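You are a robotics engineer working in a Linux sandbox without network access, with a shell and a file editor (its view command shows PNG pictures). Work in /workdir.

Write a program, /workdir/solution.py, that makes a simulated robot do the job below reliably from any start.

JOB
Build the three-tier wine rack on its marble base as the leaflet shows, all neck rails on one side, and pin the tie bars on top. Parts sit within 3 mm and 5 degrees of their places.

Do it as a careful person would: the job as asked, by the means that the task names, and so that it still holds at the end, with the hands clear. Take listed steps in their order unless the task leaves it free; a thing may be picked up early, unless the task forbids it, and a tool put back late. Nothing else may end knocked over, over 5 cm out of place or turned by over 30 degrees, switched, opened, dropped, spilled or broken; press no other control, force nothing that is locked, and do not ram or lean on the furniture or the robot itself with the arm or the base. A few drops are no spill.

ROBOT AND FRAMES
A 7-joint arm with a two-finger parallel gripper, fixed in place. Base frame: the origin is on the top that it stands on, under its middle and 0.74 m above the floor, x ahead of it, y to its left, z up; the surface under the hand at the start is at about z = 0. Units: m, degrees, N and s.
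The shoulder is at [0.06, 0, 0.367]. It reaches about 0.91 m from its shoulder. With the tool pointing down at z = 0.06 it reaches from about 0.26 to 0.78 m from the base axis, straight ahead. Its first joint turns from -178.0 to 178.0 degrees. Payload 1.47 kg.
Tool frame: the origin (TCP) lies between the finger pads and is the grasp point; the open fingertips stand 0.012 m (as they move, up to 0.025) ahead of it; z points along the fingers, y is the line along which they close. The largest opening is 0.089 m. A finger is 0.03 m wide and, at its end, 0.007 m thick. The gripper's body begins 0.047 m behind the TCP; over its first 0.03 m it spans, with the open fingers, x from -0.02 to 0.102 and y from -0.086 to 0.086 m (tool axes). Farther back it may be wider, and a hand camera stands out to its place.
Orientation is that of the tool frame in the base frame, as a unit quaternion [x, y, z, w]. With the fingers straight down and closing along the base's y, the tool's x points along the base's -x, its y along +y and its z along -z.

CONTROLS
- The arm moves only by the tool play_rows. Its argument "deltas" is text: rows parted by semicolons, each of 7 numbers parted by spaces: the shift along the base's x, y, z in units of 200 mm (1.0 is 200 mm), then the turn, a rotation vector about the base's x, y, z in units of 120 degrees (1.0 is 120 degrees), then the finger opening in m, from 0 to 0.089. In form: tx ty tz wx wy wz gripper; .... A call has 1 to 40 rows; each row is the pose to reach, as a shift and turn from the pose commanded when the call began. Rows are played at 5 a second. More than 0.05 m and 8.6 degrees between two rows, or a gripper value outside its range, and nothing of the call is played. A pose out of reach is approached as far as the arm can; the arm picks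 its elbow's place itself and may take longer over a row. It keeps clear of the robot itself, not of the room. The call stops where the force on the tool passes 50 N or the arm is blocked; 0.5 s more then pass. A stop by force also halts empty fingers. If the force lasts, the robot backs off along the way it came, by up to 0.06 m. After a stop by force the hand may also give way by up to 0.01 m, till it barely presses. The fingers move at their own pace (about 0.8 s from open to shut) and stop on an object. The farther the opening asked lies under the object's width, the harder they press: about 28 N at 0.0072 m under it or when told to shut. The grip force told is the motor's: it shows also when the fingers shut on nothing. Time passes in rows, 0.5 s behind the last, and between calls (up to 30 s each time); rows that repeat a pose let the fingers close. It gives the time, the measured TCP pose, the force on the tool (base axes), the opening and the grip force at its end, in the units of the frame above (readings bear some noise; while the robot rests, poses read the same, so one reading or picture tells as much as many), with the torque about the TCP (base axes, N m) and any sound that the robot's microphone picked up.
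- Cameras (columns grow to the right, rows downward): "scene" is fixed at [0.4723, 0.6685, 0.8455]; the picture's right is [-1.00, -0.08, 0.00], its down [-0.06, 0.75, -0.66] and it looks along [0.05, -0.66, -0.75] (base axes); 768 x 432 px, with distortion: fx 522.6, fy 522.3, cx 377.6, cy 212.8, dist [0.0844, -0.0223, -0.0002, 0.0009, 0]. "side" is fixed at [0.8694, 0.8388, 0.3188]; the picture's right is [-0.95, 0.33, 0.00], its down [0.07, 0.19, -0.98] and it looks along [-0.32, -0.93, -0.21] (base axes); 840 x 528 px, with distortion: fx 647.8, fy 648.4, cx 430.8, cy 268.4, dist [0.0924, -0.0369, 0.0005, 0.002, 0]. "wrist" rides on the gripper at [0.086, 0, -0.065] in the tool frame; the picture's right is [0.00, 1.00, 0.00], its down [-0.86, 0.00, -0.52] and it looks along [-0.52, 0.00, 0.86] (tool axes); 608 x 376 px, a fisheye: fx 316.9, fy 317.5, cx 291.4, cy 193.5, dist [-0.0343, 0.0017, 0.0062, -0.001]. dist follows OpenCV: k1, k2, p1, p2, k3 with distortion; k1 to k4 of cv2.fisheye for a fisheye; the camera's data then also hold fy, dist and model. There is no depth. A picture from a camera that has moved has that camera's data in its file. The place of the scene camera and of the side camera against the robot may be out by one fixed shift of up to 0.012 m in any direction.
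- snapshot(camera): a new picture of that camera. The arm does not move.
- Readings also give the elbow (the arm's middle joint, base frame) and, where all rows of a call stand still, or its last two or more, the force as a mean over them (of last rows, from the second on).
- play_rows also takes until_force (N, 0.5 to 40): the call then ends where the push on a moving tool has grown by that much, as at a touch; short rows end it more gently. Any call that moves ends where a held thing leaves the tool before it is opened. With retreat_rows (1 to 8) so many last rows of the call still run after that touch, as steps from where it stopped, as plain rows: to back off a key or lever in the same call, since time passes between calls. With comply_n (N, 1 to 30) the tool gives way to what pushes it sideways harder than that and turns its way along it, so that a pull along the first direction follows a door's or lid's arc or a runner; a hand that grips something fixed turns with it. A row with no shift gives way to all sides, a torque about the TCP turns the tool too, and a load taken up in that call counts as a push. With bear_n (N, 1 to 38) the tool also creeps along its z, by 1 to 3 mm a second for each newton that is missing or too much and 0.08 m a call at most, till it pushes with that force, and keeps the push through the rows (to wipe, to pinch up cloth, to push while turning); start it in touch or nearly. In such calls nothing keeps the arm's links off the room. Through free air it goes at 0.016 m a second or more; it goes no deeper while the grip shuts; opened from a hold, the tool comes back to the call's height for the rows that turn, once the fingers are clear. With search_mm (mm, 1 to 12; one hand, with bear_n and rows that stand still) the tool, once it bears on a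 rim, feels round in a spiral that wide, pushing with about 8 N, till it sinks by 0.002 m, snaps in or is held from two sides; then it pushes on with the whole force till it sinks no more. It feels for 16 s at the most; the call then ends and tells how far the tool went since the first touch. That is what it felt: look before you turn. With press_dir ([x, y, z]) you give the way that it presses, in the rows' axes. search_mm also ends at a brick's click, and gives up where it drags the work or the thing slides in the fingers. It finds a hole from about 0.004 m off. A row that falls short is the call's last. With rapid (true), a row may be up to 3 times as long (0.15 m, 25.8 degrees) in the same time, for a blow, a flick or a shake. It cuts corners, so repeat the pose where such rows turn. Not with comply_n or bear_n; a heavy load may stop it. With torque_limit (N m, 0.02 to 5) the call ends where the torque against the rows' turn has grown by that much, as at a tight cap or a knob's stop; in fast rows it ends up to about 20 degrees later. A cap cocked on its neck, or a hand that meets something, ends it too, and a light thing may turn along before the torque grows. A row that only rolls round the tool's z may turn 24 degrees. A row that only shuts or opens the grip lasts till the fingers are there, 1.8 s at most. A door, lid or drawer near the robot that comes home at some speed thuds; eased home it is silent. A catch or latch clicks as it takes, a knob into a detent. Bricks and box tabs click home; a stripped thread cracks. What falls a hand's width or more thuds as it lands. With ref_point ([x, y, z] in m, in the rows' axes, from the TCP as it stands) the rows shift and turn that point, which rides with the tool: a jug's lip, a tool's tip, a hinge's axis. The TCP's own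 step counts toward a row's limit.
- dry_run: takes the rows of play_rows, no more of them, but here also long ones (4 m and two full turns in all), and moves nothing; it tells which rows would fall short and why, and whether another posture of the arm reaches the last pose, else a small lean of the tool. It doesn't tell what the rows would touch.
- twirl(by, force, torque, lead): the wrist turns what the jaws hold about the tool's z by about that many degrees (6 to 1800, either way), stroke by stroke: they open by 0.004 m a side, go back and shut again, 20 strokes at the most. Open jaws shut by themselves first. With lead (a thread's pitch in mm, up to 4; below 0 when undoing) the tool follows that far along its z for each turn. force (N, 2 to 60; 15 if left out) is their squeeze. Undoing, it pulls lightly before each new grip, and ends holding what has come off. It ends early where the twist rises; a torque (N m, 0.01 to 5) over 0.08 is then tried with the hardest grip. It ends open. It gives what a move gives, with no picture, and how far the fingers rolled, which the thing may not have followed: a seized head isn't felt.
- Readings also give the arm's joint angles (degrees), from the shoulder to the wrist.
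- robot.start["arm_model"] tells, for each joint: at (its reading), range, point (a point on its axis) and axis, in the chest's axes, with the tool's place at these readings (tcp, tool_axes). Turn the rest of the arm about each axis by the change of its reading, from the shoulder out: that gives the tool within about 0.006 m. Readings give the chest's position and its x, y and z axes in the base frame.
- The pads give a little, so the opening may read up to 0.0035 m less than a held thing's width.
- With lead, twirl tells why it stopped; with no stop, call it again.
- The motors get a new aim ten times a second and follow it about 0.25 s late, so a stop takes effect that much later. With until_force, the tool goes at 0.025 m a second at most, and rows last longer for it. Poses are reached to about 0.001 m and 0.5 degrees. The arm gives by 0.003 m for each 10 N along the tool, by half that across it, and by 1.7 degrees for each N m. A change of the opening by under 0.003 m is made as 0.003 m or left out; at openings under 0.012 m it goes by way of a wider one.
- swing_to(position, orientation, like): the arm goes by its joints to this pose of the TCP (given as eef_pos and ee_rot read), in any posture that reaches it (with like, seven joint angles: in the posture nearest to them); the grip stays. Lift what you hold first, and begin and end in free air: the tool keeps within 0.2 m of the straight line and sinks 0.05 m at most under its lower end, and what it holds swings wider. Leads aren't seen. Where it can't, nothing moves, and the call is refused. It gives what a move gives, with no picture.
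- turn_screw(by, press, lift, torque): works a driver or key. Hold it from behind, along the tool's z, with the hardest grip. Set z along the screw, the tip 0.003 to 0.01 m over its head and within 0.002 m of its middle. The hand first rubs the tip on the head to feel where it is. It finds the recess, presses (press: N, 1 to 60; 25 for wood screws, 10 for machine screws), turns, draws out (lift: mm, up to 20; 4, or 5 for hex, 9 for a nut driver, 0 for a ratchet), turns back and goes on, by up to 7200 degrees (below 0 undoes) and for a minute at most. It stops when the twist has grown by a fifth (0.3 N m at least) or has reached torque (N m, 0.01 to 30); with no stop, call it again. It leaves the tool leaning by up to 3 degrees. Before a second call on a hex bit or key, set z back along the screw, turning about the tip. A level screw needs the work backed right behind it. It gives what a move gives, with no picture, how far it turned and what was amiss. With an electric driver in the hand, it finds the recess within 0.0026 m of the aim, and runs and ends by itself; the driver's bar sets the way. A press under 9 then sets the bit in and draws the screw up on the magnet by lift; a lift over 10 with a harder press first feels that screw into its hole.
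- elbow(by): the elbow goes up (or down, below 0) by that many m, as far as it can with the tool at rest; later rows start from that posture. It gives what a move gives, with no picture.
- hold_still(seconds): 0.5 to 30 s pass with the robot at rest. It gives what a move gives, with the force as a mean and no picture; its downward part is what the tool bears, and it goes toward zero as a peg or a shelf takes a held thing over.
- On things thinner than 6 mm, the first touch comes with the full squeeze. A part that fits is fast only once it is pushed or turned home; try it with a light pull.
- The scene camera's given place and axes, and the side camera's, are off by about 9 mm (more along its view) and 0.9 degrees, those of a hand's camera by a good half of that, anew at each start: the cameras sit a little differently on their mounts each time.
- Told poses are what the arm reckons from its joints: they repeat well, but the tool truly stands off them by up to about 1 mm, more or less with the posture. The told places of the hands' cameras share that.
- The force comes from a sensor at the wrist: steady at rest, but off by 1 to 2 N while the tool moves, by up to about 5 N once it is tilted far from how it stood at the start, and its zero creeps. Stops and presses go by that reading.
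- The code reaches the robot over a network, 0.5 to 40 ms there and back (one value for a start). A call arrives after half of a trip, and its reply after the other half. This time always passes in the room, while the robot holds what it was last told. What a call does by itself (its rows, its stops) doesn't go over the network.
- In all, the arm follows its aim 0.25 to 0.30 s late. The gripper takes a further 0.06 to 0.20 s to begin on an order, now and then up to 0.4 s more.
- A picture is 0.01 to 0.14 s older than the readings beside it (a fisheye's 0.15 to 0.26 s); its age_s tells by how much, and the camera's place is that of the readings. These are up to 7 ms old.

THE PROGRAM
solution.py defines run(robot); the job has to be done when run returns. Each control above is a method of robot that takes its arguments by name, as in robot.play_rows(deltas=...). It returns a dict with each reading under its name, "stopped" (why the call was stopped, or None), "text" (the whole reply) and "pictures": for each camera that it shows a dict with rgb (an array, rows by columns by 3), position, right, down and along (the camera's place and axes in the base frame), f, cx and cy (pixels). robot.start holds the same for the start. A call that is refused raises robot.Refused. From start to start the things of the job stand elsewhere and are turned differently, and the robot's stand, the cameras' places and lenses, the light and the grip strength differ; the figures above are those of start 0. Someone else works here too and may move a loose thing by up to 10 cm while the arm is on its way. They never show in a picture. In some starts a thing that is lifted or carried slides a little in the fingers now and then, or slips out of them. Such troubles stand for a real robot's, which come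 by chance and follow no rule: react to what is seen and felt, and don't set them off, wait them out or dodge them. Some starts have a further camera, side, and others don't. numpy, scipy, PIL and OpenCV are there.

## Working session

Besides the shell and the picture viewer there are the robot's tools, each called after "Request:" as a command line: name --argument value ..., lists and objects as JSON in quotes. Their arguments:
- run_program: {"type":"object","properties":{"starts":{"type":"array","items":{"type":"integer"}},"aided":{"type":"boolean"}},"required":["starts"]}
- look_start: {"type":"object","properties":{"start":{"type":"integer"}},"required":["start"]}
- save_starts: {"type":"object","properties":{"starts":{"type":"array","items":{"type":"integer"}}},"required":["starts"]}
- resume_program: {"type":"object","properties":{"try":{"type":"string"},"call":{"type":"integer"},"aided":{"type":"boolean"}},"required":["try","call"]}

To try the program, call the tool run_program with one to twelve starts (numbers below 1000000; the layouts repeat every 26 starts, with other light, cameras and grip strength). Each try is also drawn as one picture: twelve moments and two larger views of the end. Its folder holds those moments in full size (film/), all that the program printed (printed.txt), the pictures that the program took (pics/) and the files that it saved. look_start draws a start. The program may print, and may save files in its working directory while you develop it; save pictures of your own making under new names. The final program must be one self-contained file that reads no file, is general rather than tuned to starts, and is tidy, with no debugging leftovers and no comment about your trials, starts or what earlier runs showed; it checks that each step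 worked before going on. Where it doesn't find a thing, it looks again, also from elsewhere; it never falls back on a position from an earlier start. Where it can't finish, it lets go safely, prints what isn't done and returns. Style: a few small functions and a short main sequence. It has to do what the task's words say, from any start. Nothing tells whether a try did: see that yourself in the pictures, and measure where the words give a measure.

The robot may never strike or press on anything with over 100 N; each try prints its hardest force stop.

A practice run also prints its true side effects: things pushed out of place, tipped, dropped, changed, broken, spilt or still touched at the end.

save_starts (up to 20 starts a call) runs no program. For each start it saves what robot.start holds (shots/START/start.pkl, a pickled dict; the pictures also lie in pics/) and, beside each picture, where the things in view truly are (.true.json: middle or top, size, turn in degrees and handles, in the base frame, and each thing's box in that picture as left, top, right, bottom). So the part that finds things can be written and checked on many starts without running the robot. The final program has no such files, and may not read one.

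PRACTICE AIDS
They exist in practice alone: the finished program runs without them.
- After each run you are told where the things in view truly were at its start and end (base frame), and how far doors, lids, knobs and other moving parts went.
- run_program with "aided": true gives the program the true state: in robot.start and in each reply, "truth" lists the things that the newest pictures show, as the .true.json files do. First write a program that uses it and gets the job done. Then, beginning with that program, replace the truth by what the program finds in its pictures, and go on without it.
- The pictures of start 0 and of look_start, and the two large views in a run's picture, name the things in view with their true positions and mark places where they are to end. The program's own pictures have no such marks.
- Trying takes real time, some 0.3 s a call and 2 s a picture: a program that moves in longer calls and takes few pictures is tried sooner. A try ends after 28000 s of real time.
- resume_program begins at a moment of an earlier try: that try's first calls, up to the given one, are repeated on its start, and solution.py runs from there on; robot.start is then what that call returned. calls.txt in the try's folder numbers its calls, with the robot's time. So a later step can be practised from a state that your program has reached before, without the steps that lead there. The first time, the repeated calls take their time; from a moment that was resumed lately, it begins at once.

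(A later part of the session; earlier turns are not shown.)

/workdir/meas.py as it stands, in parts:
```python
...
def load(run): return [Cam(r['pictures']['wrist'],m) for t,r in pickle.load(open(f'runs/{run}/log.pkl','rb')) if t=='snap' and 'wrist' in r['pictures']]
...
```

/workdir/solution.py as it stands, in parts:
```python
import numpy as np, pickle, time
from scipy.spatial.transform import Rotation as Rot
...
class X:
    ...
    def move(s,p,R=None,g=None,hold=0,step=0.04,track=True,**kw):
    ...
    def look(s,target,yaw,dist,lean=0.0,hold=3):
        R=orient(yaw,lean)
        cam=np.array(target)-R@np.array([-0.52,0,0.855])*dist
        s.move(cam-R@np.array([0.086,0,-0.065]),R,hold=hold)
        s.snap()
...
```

Request:
run_program --starts '[0,2,4,5,8,9,10,11]' --aided true

```text
start 0: the program ran to its end; ended at 136 s after 105 calls; force stops 0; side effects: none; picture: runs/006_start0/film.png
truly, at the start (base frame, m): marble base middle [0.462, -0.002, 0.018], turned -139.0 degrees; neck rail middle [0.441, 0.267, 0.02], turned 24.0 degrees; belly rail middle [0.746, 0.135, 0.02], turned -156.0 degrees; rack post middle [0.384, -0.182, 0.053], turned -138.0 degrees; rack post middle [0.346, -0.217, 0.053], turned -138.0 degrees; rack post middle [0.307, -0.252, 0.053], turned -138.0 degrees; rack post middle [0.269, -0.287, 0.053], turned -138.0 degrees; neck rail middle [0.637, 0.244, 0.02], turned -120.0 degrees; belly rail middle [0.757, 0.026, 0.02], turned 49.0 degrees; rack post middle [0.419, -0.221, 0.053], turned -138.0 degrees; rack post middle [0.381, -0.255, 0.053], turned -138.0 degrees; rack post middle [0.342, -0.29, 0.053], turned -138.0 degrees; rack post middle [0.303, -0.325, 0.053], turned -138.0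 degrees; neck rail middle [0.683, 0.184, 0.02], turned -138.0 degrees; belly rail middle [0.648, -0.24, 0.02], turned 118.0 degrees; tie bar middle [0.14, -0.335, 0.007], turned 174.0 degrees
truly, at the end (base frame, m): marble base middle [0.462, -0.002, 0.018], turned -139.0 degrees; neck rail middle [0.441, 0.267, 0.02], turned 24.0 degrees; belly rail middle [0.746, 0.135, 0.02], turned -156.0 degrees; rack post middle [0.385, -0.182, 0.053], turned -138.0 degrees; rack post middle [0.346, -0.218, 0.053], turned -138.0 degrees; rack post middle [0.307, -0.251, 0.053], turned -147.0 degrees; rack post middle [0.269, -0.287, 0.053], turned -138.0 degrees; neck rail middle [0.637, 0.244, 0.02], turned -120.0 degrees; belly rail middle [0.757, 0.026, 0.02], turned 49.0 degrees; rack post middle [0.419, -0.221, 0.053], turned -132.0 degrees; rack post middle [0.381, -0.256, 0.053], turned -138.0 degrees; rack post middle [0.342, -0.291, 0.053], turned -138.0 degrees; rack post middle [0.304, -0.326, 0.053], turned -138.0 degrees; neck rail middle [0.683, 0.184, 0.02], turned -138.0 degrees; belly rail middle [0.648, -0.24, 0.02], turned 118.0 degrees; tie bar middle [0.14, -0.335, 0.007], turned 174.0 degrees
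0 -147.0 0.0216 27.9  
   in 49.1 [  0.   0. -31.] 0 -147.0 0.0216 27.6  
post 3 [ 0.269 -0.287  0.085] g 0.018
   lift 57.0 [  0.   0. -30.] 1 -138.0 0.0221 18.0  
   up 58.4 [ -0.   1. -29.] 1 -138.0 0.0221 18.3  
   out 60.7 [  0.   0. -30.] 1 -138.0 0.0221 18.0  
   back 63.2 [  0.   0. -30.] 1 -138.0 0.0221 18.3  
   down 64.5 [ -0.  -0. -29.] 1 -138.0 0.0221 17.8  
   in 66.3 [ -0.   1. -29.] 0 -138.0 0.0221 17.9  
post 4 [ 0.419 -0.221  0.085] g 0.0
   lift 74.7 [  0.  -1. -31.] 0 -138.0 0.0221 27.8  
   up 76.0 [  1.   0. -31.] 0 -138.0 0.0221 27.8  
   out 77.8 [  1.  -1. -30.] 0 -138.0 0.0221 27.7  
   back 79.6 [  1.  -1. -30.] 0 -132.0 0.0216 27.8  
   down 81.0 [  1.  -1. -30.] 0 -132.0 0.0216 27.5  
   in 82.7 [  0.  -0. -30.] 0 -132.0 0.0216 27.7  
post 5 [ 0.381 -0.255  0.085] g 0.018
   lift 90.2 [  1.  -0. -30.] 0 -138.0 0.0221 18.5  
   up 91.5 [  1.  -1. -30.] 0 -138.0 0.0221 18.6  
   out 93.4 [  0.  -1. -30.] 0 -138.0 0.0221 18.2  
   back 95.3 [  1.  -1. -30.] 1 -138.0 0.0221 18.5  
   down 96.7 [  1.  -1. -30.] 1 -138.0 0.0221 18.2  
   in 98.4 [  0.  -0. -30.] 0 -138.0 0.0221 18.9  
post 6 [ 0.342 -0.29   0.085] g 0.0
   lift 106.6 [  1.  -1. -30.] 0 -138.0 0.0221 27.9  
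   up 108.0 [  1.  -1. -30.] 0 -138.0 0.0221 27.4  
   out 110.1 [  1.  -0. -30.] 0 -138.0 0.0221 28.0  
   back 112.2 [  1.  -1. -30.] 0 -138.0 0.0221 27.5  
   down 113.6 [  1.  -0. -30.] 0 -138.0 0.0221 27.5  
   in 115.3 [  0.  -1. -30.] 0 -138.0 0.0221 28.2  
post 7 [ 0.303 -0.325  0.085] g 0.018
   lift 123.2 [  1.  -1. -30.] 0 -138.0 0.0221 17.8  
   up 124.5 [  1.  -1. -31.] 0 -138.0 0.0221 18.1  
   out 127.0 [  0.  -1. -31.] 0 -138.0 0.0221 18.0  
   back 129.7 [  1.  -1. -31.] 0 -138.0 0.0221 18.1  
   down 131.1 [  1.  -1. -30.] 0 -138.0 0.0221 17.7  
   in 132.8 [  0.  -1. -30.] 0 -138.0 0.0221 18.0  
[('marble base', [0.462, -0.002, 0.018], 0), ('neck rail', [0.441, 0.267, 0.02], 0), ('belly rail', [0.746, 0.135, 0.02], 0), ('rack post', [0.385, -0.182, 0.053], 0), ('rack post', [0.346, -0.218, 0.053], 0), ('rack post', [0.307, -0.251, 0.053], 0), ('rack post', [0.269, -0.287, 0.053], 0), ('neck rail', [0.637, 0.244, 0.02], 0), ('belly rail', [0.757, 0.026, 0.02], 0), ('rack post', [0.419, -0.221, 0.053], 0), ('rack post', [0.381, -0.256, 0.053], 0), ('rack post', [0.342, -0.291, 0.053], 0), ('rack post', [0.304, -0.326, 0.053], 0), ('neck rail', [0.683, 0.184, 0.02], 0), ('belly rail', [0.648, -0.24, 0.02], 0), ('tie bar', [0.14, -0.335, 0.007], 0)]

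start 2: the program ran to its end; ended at 143 s after 105 calls; force stops 0; side effects: none; picture: runs/006_start2/film.png
truly, at the start (base frame, m): marble base middle [0.416, -0.369, 0.018], turned 83.0 degrees; neck rail middle [0.472, -0.098, 0.02], turned 24.0 degrees; belly rail middle [0.676, -0.355, 0.02], turned 178.0 degrees; rack post middle [0.237, -0.351, 0.053], turned 178.0 degrees; rack post middle [0.185, -0.35, 0.053], turned 178.0 degrees; rack post middle [0.133, -0.349, 0.053], turned 178.0 degrees; rack post middle [0.081, -0.347, 0.053], turned 178.0 degrees; neck rail middle [0.695, -0.239, 0.02], turned -177.0 degrees; belly rail middle [0.657, -0.4, 0.02], turned -179.0 degrees; rack post middle [0.236, -0.403, 0.053], turned 178.0 degrees; rack post middle [0.184, -0.402, 0.053], turned 178.0 degrees; rack post middle [0.132, -0.401, 0.053], turned 178.0 degrees; rack post middle [0.08, -0.399, 0.053], turned 178.0 degrees; neck rail middle [0.706, -0.293, 0.02], turned 178.0 degrees; belly rail middle [0.707, -0.473, 0.02], turned -179.0 degrees; tie bar middle [0.192, -0.11, 0.007], turned 139.0 degrees
truly, at the end (base frame, m): marble base middle [0.416, -0.369, 0.018], turned 83.0 degrees; neck rail middle [0.472, -0.098, 0.02], turned 24.0 degrees; belly rail middle [0.676, -0.355, 0.02], turned 178.0 degrees; rack post middle [0.237, -0.352, 0.053], turned 179.0 degrees; rack post middle [0.185, -0.35, 0.053], turned 178.0 degrees; rack post middle [0.133, -0.348, 0.053], turned 179.0 degrees; rack post middle [0.081, -0.347, 0.053], turned -173.0 degrees; neck rail middle [0.695, -0.239, 0.02], turned -177.0 degrees; belly rail middle [0.657, -0.4, 0.02], turned -179.0 degrees; rack post middle [0.236, -0.404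, 0.053], turned 179.0 degrees; rack post middle [0.184, -0.402, 0.053], turned -175.0 degrees; rack post middle [0.132, -0.401, 0.053], turned 179.0 degrees; rack post middle [0.08, -0.4, 0.053], turned -174.0 degrees; neck rail middle [0.706, -0.293, 0.02], turned 178.0 degrees; belly rail middle [0.707, -0.473, 0.02], turned -179.0 degrees; tie bar middle [0.192, -0.11, 0.007], turned 139.0 degrees
0 0.022 19.6  
   in 50.5 [  1.   0. -30.] 0 179.0 0.022 19.9  
post 3 [ 0.081 -0.347  0.085] g 0.018
   lift 59.0 [ -0.  -1. -29.] 0 -173.0 0.0216 18.5  
   up 60.4 [  0.  -1. -29.] 0 -173.0 0.0216 18.9  
   out 62.9 [ -0.  -2. -30.] 0 -173.0 0.0216 18.5  
   back 65.3 [ -0.  -1. -32.] 0 -173.0 0.0216 18.4  
   down 66.6 [ -0.  -1. -32.] 0 -173.0 0.0216 18.5  
   in 68.8 [  0.  -1. -32.] 1 -173.0 0.0216 18.7 stopped in row 6: the force on the tool  
post 4 [ 0.236 -0.403  0.085] g 0.0
   lift 78.4 [ -0.  -1. -33.] 0 178.0 0.022 19.2  
   up 79.8 [ -0.  -2. -33.] 0 178.0 0.022 19.7  
   out 81.5 [ -0.  -1. -32.] 0 179.0 0.022 20.1  
   back 83.3 [ -0.  -2. -33.] 0 178.0 0.022 19.8  
   down 84.7 [ -0.  -1. -33.] 0 178.0 0.022 19.7  
   in 86.5 [ -1.  -1. -32.] 0 179.0 0.022 20.0  
post 5 [ 0.184 -0.402  0.085] g 0.018
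   lift 96.9 [ -1.  -0. -29.] 0 179.0 0.022 18.8  
   up 98.3 [ -0.  -1. -30.] 0 179.0 0.022 19.0  
   out 100.4 [ -1.  -0. -30.] 0 -175.0 0.0216 19.3  
   back 102.4 [ -1.  -1. -30.] 1 -175.0 0.0216 19.4  
   down 103.7 [ -1.   0. -30.] 1 -175.0 0.0216 18.8  
   in 105.5 [  0.  -0. -30.] 0 -175.0 0.0216 19.3  
post 6 [ 0.132 -0.401  0.085] g 0.0
   lift 113.2 [  0.   0. -30.] 0 179.0 0.022 20.6  
   up 114.6 [ -0.  -0. -30.] 0 179.0 0.022 19.4  
   out 117.0 [ -1.  -0. -30.] 0 179.0 0.022 20.2  
   back 119.3 [  0.  -1. -30.] 0 179.0 0.022 19.4  
   down 120.7 [ -0.   1. -30.] 0 179.0 0.022 20.1  
   in 122.5 [ -0.   0. -30.] 0 179.0 0.022 19.9  
post 7 [ 0.08  -0.399  0.085] g 0.018
   lift 130.8 [  1.  -2. -30.] 1 178.0 0.022 19.1  
   up 132.2 [  0.  -1. -30.] 1 178.0 0.022 19.1  
   out 134.8 [ -1.  -1. -30.] 1 178.0 0.022 18.6  
   back 137.3 [ -0.  -2. -30.] 0 -174.0 0.0216 19.0  
   down 138.7 [  1.  -2. -29.] 0 -174.0 0.0216 19.3  
   in 140.5 [  0.  -2. -30.] 0 -174.0 0.0216 19.0  
[('marble base', [0.416, -0.369, 0.018], 0), ('neck rail', [0.472, -0.098, 0.02], 0), ('belly rail', [0.676, -0.355, 0.02], 0), ('rack post', [0.237, -0.352, 0.053], 0), ('rack post', [0.185, -0.35, 0.053], 0), ('rack post', [0.133, -0.348, 0.053], 0), ('rack post', [0.081, -0.347, 0.053], 0), ('neck rail', [0.695, -0.239, 0.02], 0), ('belly rail', [0.657, -0.4, 0.02], 0), ('rack post', [0.236, -0.404, 0.053], 0), ('rack post', [0.184, -0.402, 0.053], 0), ('rack post', [0.132, -0.401, 0.053], 0), ('rack post', [0.08, -0.4, 0.053], 0), ('neck rail', [0.706, -0.293, 0.02], 0), ('belly rail', [0.707, -0.473, 0.02], 0), ('tie bar', [0.192, -0.11, 0.007], 0)]

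start 4: the program ran to its end; ended at 139 s after 105 calls; force stops 0; side effects: none; picture: runs/006_start4/film.png
truly, at the start (base frame, m): marble base middle [0.51, 0.198, 0.018], turned 124.0 degrees; neck rail middle [0.723, 0.29, 0.02], turned -145.0 degrees; belly rail middle [0.782, 0.27, 0.02], turned -140.0 degrees; rack post middle [0.457, -0.12, 0.053], turned -138.0 degrees; rack post middle [0.419, -0.155, 0.053], turned -138.0 degrees; rack post middle [0.38, -0.19, 0.053], turned -138.0 degrees; rack post middle [0.342, -0.225, 0.053], turned -138.0 degrees; neck rail middle [0.707, 0.412, 0.02], turned 15.0 degrees; belly rail middle [0.87, 0.149, 0.02], turned -138.0 degrees; rack post middle [0.492, -0.159, 0.053], turned -138.0 degrees; rack post middle [0.454, -0.194, 0.053], turned -138.0 degrees; rack post middle [0.415, -0.229, 0.053], turned -138.0 degrees; rack post middle [0.377, -0.264, 0.053], turned -138.0 degrees; neck rail middle [0.849, 0.252, 0.02], turned 34.0 degrees; belly rail middle [0.653, -0.11, 0.02], turned -22.0 degrees; tie bar middle [0.385, 0.082, 0.007], turned -43.0 degrees
truly, at the end (base frame, m): marble base middle [0.51, 0.198, 0.018], turned 124.0 degrees; neck rail middle [0.723, 0.29, 0.02], turned -145.0 degrees; belly rail middle [0.782, 0.27, 0.02], turned -140.0 degrees; rack post middle [0.458, -0.12, 0.053], turned -138.0 degrees; rack post middle [0.42, -0.155, 0.053], turned -137.0 degrees; rack post middle [0.381, -0.19, 0.053], turned -138.0 degrees; rack post middle [0.342, -0.225, 0.053], turned -137.0 degrees; neck rail middle [0.707, 0.412, 0.02], turned 15.0 degrees; belly rail middle [0.87, 0.149, 0.02], turned -138.0 degrees; rack post middle [0.493, -0.159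, 0.053], turned -138.0 degrees; rack post middle [0.454, -0.194, 0.053], turned -138.0 degrees; rack post middle [0.416, -0.229, 0.053], turned -137.0 degrees; rack post middle [0.378, -0.264, 0.053], turned -137.0 degrees; neck rail middle [0.849, 0.252, 0.02], turned 34.0 degrees; belly rail middle [0.653, -0.11, 0.02], turned -22.0 degrees; tie bar middle [0.385, 0.082, 0.007], turned -43.0 degrees
 -31.] 0 -138.0 0.0221 24.8  
   in 50.1 [  1.  -0. -30.] 0 -138.0 0.0221 25.3  
post 3 [ 0.342 -0.225  0.085] g 0.018
   lift 58.1 [  1.  -0. -30.] 1 -138.0 0.0221 19.3  
   up 59.5 [  1.   0. -30.] 1 -138.0 0.0221 18.8  
   out 61.9 [  1.   1. -30.] 0 -137.0 0.0221 18.7  
   back 64.2 [  0.   0. -30.] 0 -138.0 0.0221 18.6  
   down 65.6 [  1.   1. -30.] 0 -138.0 0.0221 18.4  
   in 67.4 [  1.  -0. -30.] 0 -138.0 0.0221 18.7  
post 4 [ 0.492 -0.159  0.085] g 0.0
   lift 75.8 [  0.   1. -30.] 1 -138.0 0.0221 24.7  
   up 77.2 [ -0.   2. -29.] 1 -138.0 0.0221 25.1  
   out 79.2 [  0.   1. -30.] 1 -138.0 0.0221 25.1  
   back 81.1 [  1.   1. -30.] 1 -138.0 0.0221 25.2  
   down 82.5 [  1.   1. -30.] 1 -138.0 0.0221 25.0  
   in 84.3 [  0.   1. -30.] 1 -138.0 0.0221 24.9  
post 5 [ 0.454 -0.194  0.085] g 0.018
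   lift 92.5 [  1.   1. -30.] 0 -138.0 0.0221 19.0  
   up 93.9 [  0.   1. -30.] 0 -138.0 0.0221 18.4  
   out 96.2 [  0.   1. -30.] 0 -138.0 0.0221 19.0  
   back 98.4 [  1.   1. -30.] 0 -138.0 0.0221 18.7  
   down 99.8 [  0.   0. -30.] 0 -138.0 0.0221 18.5  
   in 101.6 [  1.   0. -30.] 0 -138.0 0.0221 18.2  
post 6 [ 0.415 -0.229  0.085] g 0.0
   lift 109.2 [  1.  -0. -30.] 0 -138.0 0.0221 24.9  
   up 110.5 [  1.   0. -30.] 0 -138.0 0.0221 25.2  
   out 112.9 [  1.   1. -30.] 0 -138.0 0.0221 24.7  
   back 115.3 [  1.   1. -30.] 1 -138.0 0.0221 24.7  
   down 116.6 [  1.  -0. -30.] 1 -138.0 0.0221 25.0  
   in 118.4 [  1.  -1. -30.] 1 -138.0 0.0221 24.9  
post 7 [ 0.377 -0.264  0.085] g 0.018
   lift 126.3 [  0.   1. -31.] 1 -138.0 0.0221 18.7  
   up 127.7 [ -0.   1. -30.] 1 -138.0 0.0221 18.9  
   out 130.4 [ -0.   1. -30.] 0 -138.0 0.0221 18.6  
   back 132.9 [  1.   1. -30.] 1 -138.0 0.0221 18.2  
   down 134.3 [  1.   1. -30.] 1 -138.0 0.0221 18.9  
   in 136.1 [  1.   1. -30.] 0 -138.0 0.0221 18.0  
[('marble base', [0.51, 0.198, 0.018], 0), ('neck rail', [0.723, 0.29, 0.02], 0), ('belly rail', [0.782, 0.27, 0.02], 0), ('rack post', [0.458, -0.12, 0.053], 0), ('rack post', [0.42, -0.155, 0.053], 0), ('rack post', [0.381, -0.19, 0.053], 0), ('rack post', [0.342, -0.225, 0.053], 0), ('neck rail', [0.707, 0.412, 0.02], 0), ('belly rail', [0.87, 0.149, 0.02], 0), ('rack post', [0.493, -0.159, 0.053], 0), ('rack post', [0.454, -0.194, 0.053], 0), ('rack post', [0.416, -0.229, 0.053], 0), ('rack post', [0.378, -0.264, 0.053], 0), ('neck rail', [0.849, 0.252, 0.02], 0), ('belly rail', [0.653, -0.11, 0.02], 0), ('tie bar', [0.385, 0.082, 0.007], 0)]

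start 5: the program ran to its end; ended at 139 s after 105 calls; force stops 0; side effects: none; picture: runs/006_start5/film.png
truly, at the start (base frame, m): marble base middle [0.444, -0.305, 0.018], turned 178.0 degrees; neck rail middle [0.715, -0.27, 0.02], turned 165.0 degrees; belly rail middle [0.741, -0.396, 0.02], turned 172.0 degrees; rack post middle [0.264, -0.404, 0.053], turned 176.0 degrees; rack post middle [0.212, -0.4, 0.053], turned 176.0 degrees; rack post middle [0.161, -0.397, 0.053], turned 176.0 degrees; rack post middle [0.109, -0.393, 0.053], turned 176.0 degrees; neck rail middle [0.694, -0.077, 0.02], turned 20.0 degrees; belly rail middle [0.701, -0.458, 0.02], turned 178.0 degrees; rack post middle [0.261, -0.456, 0.053], turned 176.0 degrees; rack post middle [0.209, -0.452, 0.053], turned 176.0 degrees; rack post middle [0.157, -0.449, 0.053], turned 176.0 degrees; rack post middle [0.105, -0.445, 0.053], turned 176.0 degrees; neck rail middle [0.786, -0.345, 0.02], turned 175.0 degrees; belly rail middle [0.709, -0.503, 0.02], turned 176.0 degrees; tie bar middle [0.281, -0.066, 0.007], turned 86.0 degrees
truly, at the end (base frame, m): marble base middle [0.444, -0.305, 0.018], turned 178.0 degrees; neck rail middle [0.715, -0.27, 0.02], turned 165.0 degrees; belly rail middle [0.741, -0.396, 0.02], turned 172.0 degrees; rack post middle [0.264, -0.404, 0.053], turned 176.0 degrees; rack post middle [0.212, -0.401, 0.053], turned 176.0 degrees; rack post middle [0.161, -0.397, 0.053], turned 176.0 degrees; rack post middle [0.108, -0.394, 0.053], turned 176.0 degrees; neck rail middle [0.694, -0.077, 0.02], turned 20.0 degrees; belly rail middle [0.701, -0.458, 0.02], turned 178.0 degrees; rack post middle [0.262, -0.456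, 0.053], turned 176.0 degrees; rack post middle [0.209, -0.453, 0.053], turned 176.0 degrees; rack post middle [0.157, -0.449, 0.053], turned 176.0 degrees; rack post middle [0.105, -0.446, 0.053], turned 176.0 degrees; neck rail middle [0.786, -0.345, 0.02], turned 175.0 degrees; belly rail middle [0.709, -0.503, 0.02], turned 176.0 degrees; tie bar middle [0.281, -0.066, 0.007], turned 86.0 degrees
[  0.  -1. -30.] 0 176.0 0.022 28.3  
   in 48.8 [  0.  -0. -30.] 0 176.0 0.022 28.1 stopped in row 6: the force on the tool  
post 3 [ 0.109 -0.393  0.085] g 0.018
   lift 56.5 [  0.  -1. -32.] 0 176.0 0.022 18.1  
   up 57.9 [ -0.  -1. -32.] 0 176.0 0.022 17.6  
   out 60.2 [ -0.  -0. -32.] 0 176.0 0.022 17.7  
   back 62.6 [  0.  -0. -32.] 0 176.0 0.022 18.4  
   down 64.0 [ -0.  -1. -32.] 0 176.0 0.022 18.0  
   in 65.8 [  0.  -1. -32.] 0 176.0 0.022 18.3  
post 4 [ 0.261 -0.456  0.085] g 0.0
   lift 75.9 [ -0.  -1. -31.] 1 176.0 0.022 27.7  
   up 77.2 [ -0.  -0. -30.] 1 176.0 0.022 27.6  
   out 79.2 [  0.   0. -31.] 0 176.0 0.022 27.8  
   back 81.1 [ -0.  -0. -30.] 0 176.0 0.022 28.2  
   down 82.5 [ -0.   0. -30.] 0 176.0 0.022 27.9  
   in 84.3 [  0.  -1. -31.] 0 176.0 0.022 28.2  
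post 5 [ 0.209 -0.452  0.085] g 0.018
   lift 92.1 [ -0.  -0. -29.] 0 176.0 0.022 18.1  
   up 93.4 [  0.  -0. -30.] 0 176.0 0.022 18.3  
   out 95.6 [  1.   0. -30.] 1 176.0 0.022 18.5  
   back 97.8 [  0.   0. -29.] 0 176.0 0.022 18.7  
   down 99.1 [  0.   0. -30.] 0 176.0 0.022 18.1  
   in 100.9 [  1.  -0. -30.] 0 176.0 0.022 18.3  
post 6 [ 0.157 -0.449  0.085] g 0.0
   lift 108.9 [  1.  -0. -31.] 0 176.0 0.022 27.6  
   up 110.2 [ -0.  -1. -30.] 0 176.0 0.022 28.1  
   out 112.6 [  1.   0. -30.] 0 176.0 0.022 27.7  
   back 114.9 [ -1.  -1. -30.] 0 176.0 0.022 27.9  
   down 116.3 [  0.  -1. -30.] 0 176.0 0.022 27.8  
   in 118.1 [  0.  -0. -31.] 0 176.0 0.022 27.7  
post 7 [ 0.105 -0.445  0.085] g 0.018
   lift 126.1 [ -0.  -1. -30.] 0 176.0 0.022 18.4  
   up 127.4 [  0.  -0. -29.] 0 176.0 0.022 18.2  
   out 130.1 [ -0.  -0. -30.] 0 176.0 0.022 18.0  
   back 132.7 [ -0.  -1. -29.] 0 176.0 0.022 17.9  
   down 134.1 [ -1.  -1. -29.] 0 176.0 0.022 17.9  
   in 135.8 [  0.  -1. -29.] 0 176.0 0.022 18.0  
[('marble base', [0.444, -0.305, 0.018], 0), ('neck rail', [0.715, -0.27, 0.02], 0), ('belly rail', [0.741, -0.396, 0.02], 0), ('rack post', [0.264, -0.404, 0.053], 0), ('rack post', [0.212, -0.401, 0.053], 0), ('rack post', [0.161, -0.397, 0.053], 0), ('rack post', [0.108, -0.394, 0.053], 0), ('neck rail', [0.694, -0.077, 0.02], 0), ('belly rail', [0.701, -0.458, 0.02], 0), ('rack post', [0.262, -0.456, 0.053], 0), ('rack post', [0.209, -0.453, 0.053], 0), ('rack post', [0.157, -0.449, 0.053], 0), ('rack post', [0.105, -0.446, 0.053], 0), ('neck rail', [0.786, -0.345, 0.02], 0), ('belly rail', [0.709, -0.503, 0.02], 0), ('tie bar', [0.281, -0.066, 0.007], 0)]

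start 8: the program ran to its end; ended at 138 s after 105 calls; force stops 0; side effects: none; picture: runs/006_start8/film.png
truly, at the start (base frame, m): marble base middle [0.488, -0.07, 0.018], turned 102.0 degrees; neck rail middle [0.768, -0.004, 0.02], turned -173.0 degrees; belly rail middle [0.773, -0.157, 0.02], turned -170.0 degrees; rack post middle [0.366, -0.224, 0.053], turned -168.0 degrees; rack post middle [0.315, -0.235, 0.053], turned -168.0 degrees; rack post middle [0.264, -0.245, 0.053], turned -168.0 degrees; rack post middle [0.213, -0.255, 0.053], turned -168.0 degrees; neck rail middle [0.79, -0.092, 0.02], turned -164.0 degrees; belly rail middle [0.801, -0.216, 0.02], turned -171.0 degrees; rack post middle [0.376, -0.275, 0.053], turned -168.0 degrees; rack post middle [0.325, -0.285, 0.053], turned -168.0 degrees; rack post middle [0.274, -0.296, 0.053], turned -168.0 degrees; rack post middle [0.223, -0.306, 0.053], turned -168.0 degrees; neck rail middle [0.706, 0.135, 0.02], turned -144.0 degrees; belly rail middle [0.768, -0.281, 0.02], turned -175.0 degrees; tie bar middle [0.267, 0.002, 0.007], turned -68.0 degrees
truly, at the end (base frame, m): marble base middle [0.488, -0.07, 0.018], turned 102.0 degrees; neck rail middle [0.768, -0.004, 0.02], turned -173.0 degrees; belly rail middle [0.773, -0.157, 0.02], turned -170.0 degrees; rack post middle [0.367, -0.224, 0.053], turned -168.0 degrees; rack post middle [0.316, -0.235, 0.053], turned -168.0 degrees; rack post middle [0.265, -0.244, 0.053], turned -176.0 degrees; rack post middle [0.213, -0.254, 0.053], turned -169.0 degrees; neck rail middle [0.79, -0.092, 0.02], turned -164.0 degrees; belly rail middle [0.801, -0.216, 0.02], turned -171.0 degrees; rack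 post middle [0.377, -0.275, 0.053], turned -168.0 degrees; rack post middle [0.326, -0.286, 0.053], turned -168.0 degrees; rack post middle [0.275, -0.296, 0.053], turned -168.0 degrees; rack post middle [0.223, -0.307, 0.053], turned -168.0 degrees; neck rail middle [0.706, 0.135, 0.02], turned -144.0 degrees; belly rail middle [0.768, -0.281, 0.02], turned -175.0 degrees; tie bar middle [0.267, 0.002, 0.007], turned -68.0 degrees
.213 -0.255  0.085] g 0.018
   lift 57.3 [  1.  -0. -32.] 0 -169.0 0.0219 19.6  
   up 58.6 [  0.   1. -31.] 0 -168.0 0.0219 19.9  
   out 61.0 [  1.   2. -31.] 0 -169.0 0.0219 20.1  
   back 63.5 [  1.   0. -32.] 0 -169.0 0.0219 19.6  
   down 64.9 [  1.  -0. -32.] 0 -169.0 0.0219 19.7  
   in 66.9 [  1.   0. -32.] 0 -169.0 0.0219 20.0 stopped in row 6: the force on the tool  
post 4 [ 0.376 -0.275  0.085] g 0.0
   lift 75.2 [  1.   0. -32.] 1 -169.0 0.0219 20.3  
   up 76.5 [  1.   1. -32.] 1 -169.0 0.0219 20.9  
   out 78.3 [  1.   1. -32.] 1 -169.0 0.0219 20.8  
   back 80.2 [  1.   0. -32.] 1 -169.0 0.0219 21.2  
   down 81.6 [  1.   0. -32.] 0 -169.0 0.0219 20.9  
   in 83.4 [  1.   0. -32.] 0 -169.0 0.0219 21.0  
post 5 [ 0.325 -0.285  0.085] g 0.018
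   lift 91.6 [  1.  -2. -30.] 0 -169.0 0.0219 19.5  
   up 93.0 [  1.  -2. -30.] 0 -168.0 0.0219 19.4  
   out 95.1 [  2.  -1. -29.] 0 -168.0 0.0219 20.0  
   back 97.1 [  1.  -1. -30.] 0 -168.0 0.0219 20.0  
   down 98.5 [  1.  -1. -29.] 0 -168.0 0.0219 20.0  
   in 100.3 [  1.  -1. -30.] 0 -168.0 0.0219 20.1  
post 6 [ 0.274 -0.296  0.085] g 0.0
   lift 107.8 [  1.  -0. -31.] 0 -169.0 0.0219 21.0  
   up 109.3 [  1.   0. -31.] 0 -168.0 0.0219 20.6  
   out 111.6 [  1.   1. -31.] 0 -169.0 0.0219 21.1  
   back 113.8 [  1.  -1. -30.] 0 -168.0 0.0219 20.4  
   down 115.2 [  1.  -0. -31.] 0 -169.0 0.0219 20.9  
   in 117.2 [  1.  -1. -31.] 0 -168.0 0.0219 20.7 stopped in row 6: the force on the tool  
post 7 [ 0.223 -0.306  0.085] g 0.018
   lift 125.2 [  0.  -0. -32.] 1 -168.0 0.0219 20.3  
   up 126.5 [  1.   0. -31.] 1 -168.0 0.0219 20.0  
   out 129.1 [  1.   0. -31.] 1 -168.0 0.0219 19.6  
   back 131.7 [  1.   0. -32.] 1 -168.0 0.0219 19.8  
   down 133.0 [  1.  -1. -32.] 1 -168.0 0.0219 19.8  
   in 134.8 [  0.  -1. -32.] 1 -168.0 0.0219 19.9  
[('marble base', [0.488, -0.07, 0.018], 0), ('neck rail', [0.768, -0.004, 0.02], 0), ('belly rail', [0.773, -0.157, 0.02], 0), ('rack post', [0.367, -0.224, 0.053], 0), ('rack post', [0.316, -0.235, 0.053], 0), ('rack post', [0.265, -0.244, 0.053], 0), ('rack post', [0.213, -0.254, 0.053], 0), ('neck rail', [0.79, -0.092, 0.02], 0), ('belly rail', [0.801, -0.216, 0.02], 0), ('rack post', [0.377, -0.275, 0.053], 0), ('rack post', [0.326, -0.286, 0.053], 0), ('rack post', [0.275, -0.296, 0.053], 0), ('rack post', [0.223, -0.307, 0.053], 0), ('neck rail', [0.706, 0.135, 0.02], 0), ('belly rail', [0.768, -0.281, 0.02], 0), ('tie bar', [0.267, 0.002, 0.007], 0)]

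start 9: the program ran to its end; ended at 138 s after 105 calls; force stops 0; side effects: none; picture: runs/006_start9/film.png
truly, at the start (base frame, m): marble base middle [0.549, 0.076, 0.018], turned -12.0 degrees; neck rail middle [0.342, 0.329, 0.02], turned 22.0 degrees; belly rail middle [0.721, 0.28, 0.02], turned -131.0 degrees; rack post middle [0.419, -0.095, 0.053], turned -128.0 degrees; rack post middle [0.387, -0.136, 0.053], turned -128.0 degrees; rack post middle [0.355, -0.177, 0.053], turned -128.0 degrees; rack post middle [0.323, -0.218, 0.053], turned -128.0 degrees; neck rail middle [0.609, 0.388, 0.02], turned -106.0 degrees; belly rail middle [0.818, 0.299, 0.02], turned 53.0 degrees; rack post middle [0.46, -0.128, 0.053], turned -128.0 degrees; rack post middle [0.428, -0.168, 0.053], turned -128.0 degrees; rack post middle [0.396, -0.209, 0.053], turned -128.0 degrees; rack post middle [0.364, -0.25, 0.053], turned -128.0 degrees; neck rail middle [0.699, 0.342, 0.02], turned -135.0 degrees; belly rail middle [0.827, 0.217, 0.02], turned -122.0 degrees; tie bar middle [0.201, 0.032, 0.007], turned 132.0 degrees
truly, at the end (base frame, m): marble base middle [0.549, 0.076, 0.018], turned -12.0 degrees; neck rail middle [0.342, 0.329, 0.02], turned 22.0 degrees; belly rail middle [0.721, 0.28, 0.02], turned -131.0 degrees; rack post middle [0.42, -0.096, 0.053], turned -128.0 degrees; rack post middle [0.387, -0.135, 0.053], turned -128.0 degrees; rack post middle [0.355, -0.177, 0.053], turned -128.0 degrees; rack post middle [0.323, -0.218, 0.053], turned -128.0 degrees; neck rail middle [0.609, 0.388, 0.02], turned -106.0 degrees; belly rail middle [0.818, 0.299, 0.02], turned 53.0 degrees; rack post middle [0.461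, -0.127, 0.053], turned -135.0 degrees; rack post middle [0.428, -0.168, 0.053], turned -128.0 degrees; rack post middle [0.397, -0.209, 0.053], turned -128.0 degrees; rack post middle [0.364, -0.251, 0.053], turned -128.0 degrees; neck rail middle [0.699, 0.342, 0.02], turned -135.0 degrees; belly rail middle [0.827, 0.217, 0.02], turned -122.0 degrees; tie bar middle [0.201, 0.032, 0.007], turned 132.0 degrees
.   0. -32.] 0 -128.0 0.0221 28.5  
post 3 [ 0.323 -0.218  0.085] g 0.018
   lift 59.0 [ -0.   1. -30.] 0 -128.0 0.0221 18.2  
   up 60.3 [ -0.   0. -29.] 0 -128.0 0.0221 18.2  
   out 62.7 [ -1.   1. -29.] 0 -128.0 0.0221 17.7  
   back 65.1 [ -0.   1. -29.] 0 -128.0 0.0221 18.5  
   down 66.4 [ -1.   0. -29.] 0 -128.0 0.0221 17.9  
   in 68.5 [ -1.   0. -30.] 0 -128.0 0.0221 18.1 stopped in row 6: the force on the tool  
post 4 [ 0.46  -0.128  0.085] g 0.0
   lift 76.7 [  0.  -0. -32.] 0 -128.0 0.0221 27.6  
   up 78.1 [  0.  -0. -32.] 0 -128.0 0.0221 28.0  
   out 79.8 [  0.   0. -31.] 0 -135.0 0.0216 28.7  
   back 81.6 [  0.   0. -32.] 0 -135.0 0.0216 28.3  
   down 83.0 [ -0.   0. -31.] 0 -135.0 0.0216 28.5  
   in 84.8 [  0.   0. -32.] 0 -135.0 0.0216 28.0  
post 5 [ 0.428 -0.168  0.085] g 0.018
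   lift 92.2 [  1.  -0. -31.] 0 -128.0 0.0221 18.3  
   up 93.6 [  1.  -1. -30.] 0 -128.0 0.0221 18.4  
   out 95.6 [  0.   0. -30.] 0 -128.0 0.0221 17.9  
   back 97.5 [  1.  -1. -30.] 0 -128.0 0.0221 18.8  
   down 98.9 [  0.  -0. -30.] 0 -128.0 0.0221 18.5  
   in 100.7 [  1.   0. -30.] 0 -128.0 0.0221 18.3  
post 6 [ 0.396 -0.209  0.085] g 0.0
   lift 108.6 [  1.  -0. -30.] 1 -128.0 0.0221 27.7  
   up 110.0 [  1.  -0. -30.] 1 -128.0 0.0221 28.1  
   out 112.1 [  1.   1. -30.] 1 -128.0 0.0221 27.5  
   back 114.4 [  0.  -0. -30.] 1 -128.0 0.0221 28.1  
   down 115.8 [  1.  -0. -30.] 1 -128.0 0.0221 27.6  
   in 117.6 [  1.  -0. -30.] 0 -128.0 0.0221 28.4  
post 7 [ 0.364 -0.25   0.085] g 0.018
   lift 125.5 [  1.  -0. -30.] 0 -128.0 0.0221 17.9  
   up 126.8 [  1.  -1. -30.] 0 -128.0 0.0221 17.9  
   out 129.4 [  0.  -0. -30.] 0 -128.0 0.0221 17.7  
   back 132.0 [  1.   0. -30.] 0 -128.0 0.0221 17.9  
   down 133.3 [  1.  -1. -30.] 0 -128.0 0.0221 18.5  
   in 135.1 [  1.  -1. -30.] 0 -128.0 0.0221 18.2  
[('marble base', [0.549, 0.076, 0.018], 0), ('neck rail', [0.342, 0.329, 0.02], 0), ('belly rail', [0.721, 0.28, 0.02], 0), ('rack post', [0.42, -0.096, 0.053], 0), ('rack post', [0.387, -0.135, 0.053], 0), ('rack post', [0.355, -0.177, 0.053], 0), ('rack post', [0.323, -0.218, 0.053], 0), ('neck rail', [0.609, 0.388, 0.02], 0), ('belly rail', [0.818, 0.299, 0.02], 0), ('rack post', [0.461, -0.127, 0.053], 0), ('rack post', [0.428, -0.168, 0.053], 0), ('rack post', [0.397, -0.209, 0.053], 0), ('rack post', [0.364, -0.251, 0.053], 0), ('neck rail', [0.699, 0.342, 0.02], 0), ('belly rail', [0.827, 0.217, 0.02], 0), ('tie bar', [0.201, 0.032, 0.007], 0)]

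start 10: the program ran to its end; ended at 136 s after 105 calls; force stops 0; side effects: none; picture: runs/006_start10/film.png
truly, at the start (base frame, m): marble base middle [0.496, -0.146, 0.018], turned 112.0 degrees; neck rail middle [0.616, 0.114, 0.02], turned 30.0 degrees; belly rail middle [0.794, -0.211, 0.02], turned -171.0 degrees; rack post middle [0.35, -0.289, 0.053], turned -175.0 degrees; rack post middle [0.298, -0.293, 0.053], turned -175.0 degrees; rack post middle [0.246, -0.298, 0.053], turned -175.0 degrees; rack post middle [0.194, -0.302, 0.053], turned -175.0 degrees; neck rail middle [0.804, -0.037, 0.02], turned -163.0 degrees; belly rail middle [0.85, -0.242, 0.02], turned -170.0 degrees; rack post middle [0.354, -0.34, 0.053], turned -175.0 degrees; rack post middle [0.303, -0.345, 0.053], turned -175.0 degrees; rack post middle [0.251, -0.35, 0.053], turned -175.0 degrees; rack post middle [0.199, -0.354, 0.053], turned -175.0 degrees; neck rail middle [0.814, -0.125, 0.02], turned 174.0 degrees; belly rail middle [0.701, -0.329, 0.02], turned 16.0 degrees; tie bar middle [0.276, -0.077, 0.007], turned -171.0 degrees
truly, at the end (base frame, m): marble base middle [0.496, -0.146, 0.018], turned 112.0 degrees; neck rail middle [0.616, 0.114, 0.02], turned 30.0 degrees; belly rail middle [0.794, -0.211, 0.02], turned -171.0 degrees; rack post middle [0.35, -0.288, 0.053], turned -175.0 degrees; rack post middle [0.298, -0.293, 0.053], turned -175.0 degrees; rack post middle [0.246, -0.298, 0.053], turned -169.0 degrees; rack post middle [0.194, -0.302, 0.053], turned -170.0 degrees; neck rail middle [0.804, -0.037, 0.02], turned -163.0 degrees; belly rail middle [0.85, -0.242, 0.02], turned -170.0 degrees; rack post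 middle [0.354, -0.341, 0.053], turned -176.0 degrees; rack post middle [0.303, -0.345, 0.053], turned -175.0 degrees; rack post middle [0.251, -0.349, 0.053], turned -175.0 degrees; rack post middle [0.199, -0.355, 0.053], turned -175.0 degrees; neck rail middle [0.814, -0.125, 0.02], turned 174.0 degrees; belly rail middle [0.701, -0.329, 0.02], turned 16.0 degrees; tie bar middle [0.276, -0.077, 0.007], turned -171.0 degrees
9.0 0.0216 27.6  
post 3 [ 0.194 -0.302  0.085] g 0.018
   lift 57.2 [  1.  -0. -30.] 0 -175.0 0.022 17.5  
   up 58.5 [  0.  -1. -30.] 0 -175.0 0.022 17.5  
   out 61.0 [  0.  -0. -29.] 1 -175.0 0.022 18.0  
   back 63.4 [ -0.  -0. -30.] 0 -175.0 0.022 17.8  
   down 64.7 [ -0.  -1. -30.] 0 -170.0 0.0216 18.0  
   in 66.8 [  0.  -0. -30.] 0 -170.0 0.0216 18.1 stopped in row 6: the force on the tool  
post 4 [ 0.354 -0.34   0.085] g 0.0
   lift 74.5 [  1.  -0. -32.] 1 -175.0 0.022 27.8  
   up 75.9 [  1.  -0. -32.] 1 -175.0 0.022 27.9  
   out 77.8 [ -0.  -0. -32.] 1 -175.0 0.022 27.7  
   back 79.8 [  0.   0. -32.] 1 -175.0 0.022 27.4  
   down 81.1 [  0.   0. -32.] 1 -175.0 0.022 27.7  
   in 82.9 [  0.  -0. -32.] 1 -175.0 0.022 27.8  
post 5 [ 0.303 -0.345  0.085] g 0.018
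   lift 90.2 [  0.  -1. -30.] 0 -175.0 0.022 18.0  
   up 91.6 [ -0.  -0. -30.] 0 -175.0 0.022 18.2  
   out 93.7 [  0.  -1. -30.] 0 -175.0 0.022 17.7  
   back 95.9 [ -0.  -1. -30.] 0 -175.0 0.022 17.7  
   down 97.2 [  0.   0. -30.] 0 -175.0 0.022 17.7  
   in 99.0 [  0.  -1. -30.] 0 -175.0 0.022 17.8  
post 6 [ 0.251 -0.35   0.085] g 0.0
   lift 106.6 [ -0.   0. -30.] 0 -175.0 0.022 27.7  
   up 107.9 [  1.   1. -30.] 0 -175.0 0.022 27.5  
   out 110.3 [  0.   1. -30.] 0 -175.0 0.022 27.6  
   back 112.6 [ -0.   1. -30.] 0 -175.0 0.022 27.7  
   down 114.0 [  0.   1. -30.] 0 -175.0 0.022 28.0  
   in 116.0 [  0.   1. -30.] 0 -175.0 0.022 27.6 stopped in row 6: the force on the tool  
post 7 [ 0.199 -0.354  0.085] g 0.018
   lift 123.7 [  1.  -0. -31.] 0 -175.0 0.022 18.1  
   up 125.0 [ -0.  -0. -32.] 0 -175.0 0.022 18.2  
   out 127.6 [  0.   0. -32.] 0 -175.0 0.022 18.7  
   back 130.1 [  0.  -1. -32.] 0 -175.0 0.022 18.1  
   down 131.5 [  0.  -1. -32.] 0 -175.0 0.022 17.8  
   in 133.3 [ -0.  -0. -32.] 0 -175.0 0.022 18.2  
[('marble base', [0.496, -0.146, 0.018], 0), ('neck rail', [0.616, 0.114, 0.02], 0), ('belly rail', [0.794, -0.211, 0.02], 0), ('rack post', [0.35, -0.288, 0.053], 0), ('rack post', [0.298, -0.293, 0.053], 0), ('rack post', [0.246, -0.298, 0.053], 0), ('rack post', [0.194, -0.302, 0.053], 0), ('neck rail', [0.804, -0.037, 0.02], 0), ('belly rail', [0.85, -0.242, 0.02], 0), ('rack post', [0.354, -0.341, 0.053], 0), ('rack post', [0.303, -0.345, 0.053], 0), ('rack post', [0.251, -0.349, 0.053], 0), ('rack post', [0.199, -0.355, 0.053], 0), ('neck rail', [0.814, -0.125, 0.02], 0), ('belly rail', [0.701, -0.329, 0.02], 0), ('tie bar', [0.276, -0.077, 0.007], 0)]

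start 11: the program ran to its end; ended at 143 s after 105 calls; force stops 0; side effects: none; picture: runs/006_start11/film.png
truly, at the start (base frame, m): marble base middle [0.403, -0.124, 0.018], turned 2.0 degrees; neck rail middle [0.729, -0.034, 0.02], turned 44.0 degrees; belly rail middle [0.752, -0.288, 0.02], turned -180.0 degrees; rack post middle [0.256, -0.438, 0.053], turned 167.0 degrees; rack post middle [0.205, -0.426, 0.053], turned 167.0 degrees; rack post middle [0.155, -0.414, 0.053], turned 167.0 degrees; rack post middle [0.104, -0.402, 0.053], turned 167.0 degrees; neck rail middle [0.738, -0.168, 0.02], turned 176.0 degrees; belly rail middle [0.716, -0.338, 0.02], turned -175.0 degrees; rack post middle [0.244, -0.488, 0.053], turned 167.0 degrees; rack post middle [0.193, -0.476, 0.053], turned 167.0 degrees; rack post middle [0.143, -0.465, 0.053], turned 167.0 degrees; rack post middle [0.092, -0.453, 0.053], turned 167.0 degrees; neck rail middle [0.692, -0.241, 0.02], turned -177.0 degrees; belly rail middle [0.788, -0.411, 0.02], turned 172.0 degrees; tie bar middle [0.137, -0.152, 0.007], turned 173.0 degrees
truly, at the end (base frame, m): marble base middle [0.403, -0.124, 0.018], turned 2.0 degrees; neck rail middle [0.729, -0.034, 0.02], turned 44.0 degrees; belly rail middle [0.752, -0.288, 0.02], turned -180.0 degrees; rack post middle [0.256, -0.439, 0.053], turned 167.0 degrees; rack post middle [0.205, -0.426, 0.053], turned 167.0 degrees; rack post middle [0.155, -0.415, 0.053], turned 167.0 degrees; rack post middle [0.104, -0.402, 0.053], turned 167.0 degrees; neck rail middle [0.738, -0.168, 0.02], turned 176.0 degrees; belly rail middle [0.716, -0.338, 0.02], turned -175.0 degrees; rack post middle [0.244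, -0.489, 0.053], turned 167.0 degrees; rack post middle [0.193, -0.477, 0.053], turned 167.0 degrees; rack post middle [0.143, -0.465, 0.053], turned 167.0 degrees; rack post middle [0.092, -0.454, 0.053], turned 167.0 degrees; neck rail middle [0.692, -0.241, 0.02], turned -177.0 degrees; belly rail middle [0.788, -0.411, 0.02], turned 172.0 degrees; tie bar middle [0.137, -0.152, 0.007], turned 173.0 degrees
50.1 [  0.  -0. -31.] 0 167.0 0.0219 28.0  
   in 51.9 [ -0.  -1. -30.] 0 167.0 0.0219 27.5  
post 3 [ 0.104 -0.402  0.085] g 0.018
   lift 60.1 [  0.  -0. -30.] 0 167.0 0.0219 18.6  
   up 61.5 [  0.   0. -30.] 0 167.0 0.0219 18.8  
   out 63.9 [  1.   0. -30.] 0 167.0 0.0219 17.9  
   back 66.2 [  0.   0. -30.] 1 167.0 0.0219 17.8  
   down 67.6 [ -0.  -1. -30.] 1 167.0 0.0219 18.2  
   in 69.5 [  0.  -0. -30.] 0 167.0 0.0219 18.0  
post 4 [ 0.244 -0.488  0.085] g 0.0
   lift 78.1 [  0.  -0. -31.] 0 167.0 0.0219 28.1  
   up 79.4 [  1.   0. -30.] 0 167.0 0.0219 28.0  
   out 81.6 [  1.   0. -30.] 0 167.0 0.0219 28.0  
   back 83.8 [  1.   0. -30.] 0 167.0 0.0219 28.1  
   down 85.2 [  1.  -1. -30.] 0 167.0 0.0219 28.1  
   in 87.0 [  0.  -0. -30.] 0 167.0 0.0219 27.3  
post 5 [ 0.193 -0.476  0.085] g 0.018
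   lift 95.2 [  0.  -1. -30.] 0 167.0 0.0219 18.0  
   up 96.6 [ -0.  -1. -30.] 0 167.0 0.0219 18.3  
   out 98.9 [  0.  -1. -30.] 0 167.0 0.0219 17.9  
   back 101.3 [  0.  -2. -30.] 0 167.0 0.0219 18.2  
   down 102.7 [  0.  -2. -30.] 0 167.0 0.0219 18.5  
   in 104.5 [ -1.  -1. -30.] 0 167.0 0.0219 17.2  
post 6 [ 0.143 -0.465  0.085] g 0.0
   lift 112.7 [  0.   0. -30.] 0 167.0 0.0219 27.9  
   up 114.1 [  1.   1. -30.] 0 167.0 0.0219 27.6  
   out 116.5 [  1.   0. -30.] 0 167.0 0.0219 27.4  
   back 119.0 [ -0.  -1. -30.] 0 167.0 0.0219 27.4  
   down 120.4 [  1.  -1. -30.] 0 167.0 0.0219 27.9  
   in 122.2 [  0.   0. -30.] 0 167.0 0.0219 27.8  
post 7 [ 0.092 -0.453  0.085] g 0.018
   lift 130.0 [  0.  -0. -30.] 0 167.0 0.0219 18.0  
   up 131.4 [  0.  -0. -30.] 0 167.0 0.0219 17.8  
   out 133.9 [  0.   0. -30.] 0 167.0 0.0219 17.8  
   back 136.5 [  0.  -0. -30.] 0 167.0 0.0219 18.5  
   down 137.9 [  0.  -0. -30.] 0 167.0 0.0219 17.8  
   in 139.8 [  0.  -0. -30.] 0 167.0 0.0219 17.5  
[('marble base', [0.403, -0.124, 0.018], 0), ('neck rail', [0.729, -0.034, 0.02], 0), ('belly rail', [0.752, -0.288, 0.02], 0), ('rack post', [0.256, -0.439, 0.053], 0), ('rack post', [0.205, -0.426, 0.053], 0), ('rack post', [0.155, -0.415, 0.053], 0), ('rack post', [0.104, -0.402, 0.053], 0), ('neck rail', [0.738, -0.168, 0.02], 0), ('belly rail', [0.716, -0.338, 0.02], 0), ('rack post', [0.244, -0.489, 0.053], 0), ('rack post', [0.193, -0.477, 0.053], 0), ('rack post', [0.143, -0.465, 0.053], 0), ('rack post', [0.092, -0.454, 0.053], 0), ('neck rail', [0.692, -0.241, 0.02], 0), ('belly rail', [0.788, -0.411, 0.02], 0), ('tie bar', [0.137, -0.152, 0.007], 0)]
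```

```bash
cd /workdir && ls -la --time-style=full-iso runs/006_*/printed.txt | cut -c30-; grep -h -E "thud|left|moved" runs/006_*/printed.txt | cut -c1-200; grep -h -E "^   (lift|up|out|back|down)" runs/006_*/printed.txt | awk '{gsub(/[\[\]]/," ");print $5}' | sort | uniq -c; python3 - <<'E'
import pickle,numpy as np
L=pickle.load(open('runs/005_start0/log.pkl','rb'))
for t,r in L:
    if r['stopped'] and 'left' in r['stopped']: print(r['text'])
E
sed -n '55,62p;112,120p' runs/005_start0/calls.txt
```

```text
 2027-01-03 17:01:29.921857758 +0000 runs/006_start0/printed.txt
 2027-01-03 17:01:24.014784043 +0000 runs/006_start10/printed.txt
 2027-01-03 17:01:32.681584987 +0000 runs/006_start11/printed.txt
 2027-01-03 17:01:54.970782235 +0000 runs/006_start2/printed.txt
 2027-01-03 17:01:31.063608729 +0000 runs/006_start4/printed.txt
 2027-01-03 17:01:46.196089226 +0000 runs/006_start5/printed.txt
 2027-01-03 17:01:49.381414605 +0000 runs/006_start8/printed.txt
 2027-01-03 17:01:47.217414702 +0000 runs/006_start9/printed.txt
     28 -29.
    165 -30.
     48 -31.
     74 -32.
      5 -33.
clock: 70.1
eef_pos: [0.503, 0.1064, 0.2197]
ee_rot: [0.935, 0.355, -0.001, 0.003]
contact_force: [0.1, 0.1, 0.3]
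torque: [0.0, 0.0, 0.0]
opening: 0.0
gripper_force: 22.5
joint angles: [1.1, 6.0, 12.7, 129.0, -2.3, 45.2, -26.3]
elbow: [0.1411, 0.0129, 0.6529]
joints allow a turn about the tool's z of: [200.0, -150.0]
chest position: [-0.0001, 0.0001, 0.367]
chest axes: [[1.0, 0.0, 0.0], [0.0, 1.0, 0.0], [0.0, 0.0, 1.0]]
heard: thud
stopped in row 8: the held thing left the tool; the commanded pose is now the measured one
clock: 119.0
eef_pos: [0.3714, 0.0844, 0.2205]
ee_rot: [0.91, -0.415, -0.001, 0.0]
contact_force: [0.0, -0.1, 0.3]
mean force: [-0.7, 0.02, 0.76]
torque: [0.02, 0.01, 0.01]
opening: 0.0
gripper_force: 22.4
joint angles: [-22.1, -23.8, 38.4, 154.7, 20.4, 46.2, 48.6]
elbow: [-0.002, 0.06, 0.6519]
joints allow a turn about the tool's z of: [110.0, -240.0]
chest position: [-0.0001, 0.0001, 0.367]
chest axes: [[1.0, 0.0, 0.0], [0.0, 1.0, 0.0], [0.0, 0.0, 1.0]]
heard: thud
stopped in row 6: the held thing left the tool; the commanded pose is now the measured one
55 57.9 s play_rows
56 59.2 s play_rows
57 59.2 s snapshot
58 60.4 s play_rows
59 61.5 s play_rows
60 63.2 s play_rows
61 63.2 s snapshot
62 64.6 s play_rows
112 114.2 s play_rows
113 114.3 s snapshot
114 115.6 s play_rows
115 115.6 s snapshot
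116 117.4 s play_rows
117 117.4 s snapshot
118 119.0 s play_rows
119 119.0 s snapshot
120 119.0 s snapshot
```

```bash
cd /workdir && cp runs/005_start0/solution.py solution.py && python3 - <<'E'
s=open('solution.py').read()
s=s.replace("import numpy as np, pickle, time","import numpy as np, pickle, time, builtins\nF=open('full.txt','w')\ndef print(*a): builtins.print(*a,file=F,flush=True)")
s=s.replace("        s.r=r\n","        s.r=r\n        if 'left' in (r['stopped'] or ''): builtins.print('DROP',r['clock'],r['eef_pos'],r['stopped'][:20])\n")
s=s.replace("    x.move(np.r_[x.p[:2],0.22])\n    x.look([0.46,0,0.08],41","""    x.move(np.r_[x.p[:2],0.22])
    x.look([0.52,-0.2,0.03],0,0.25,15)
    x.look([0.52,-0.2,0.03],90,0.25,15)
    x.move(np.r_[x.p[:2],0.22])
    x.look([0.46,0,0.08],41""")
open('solution.py','w').write(s)
E
```

```text
(no output)
```

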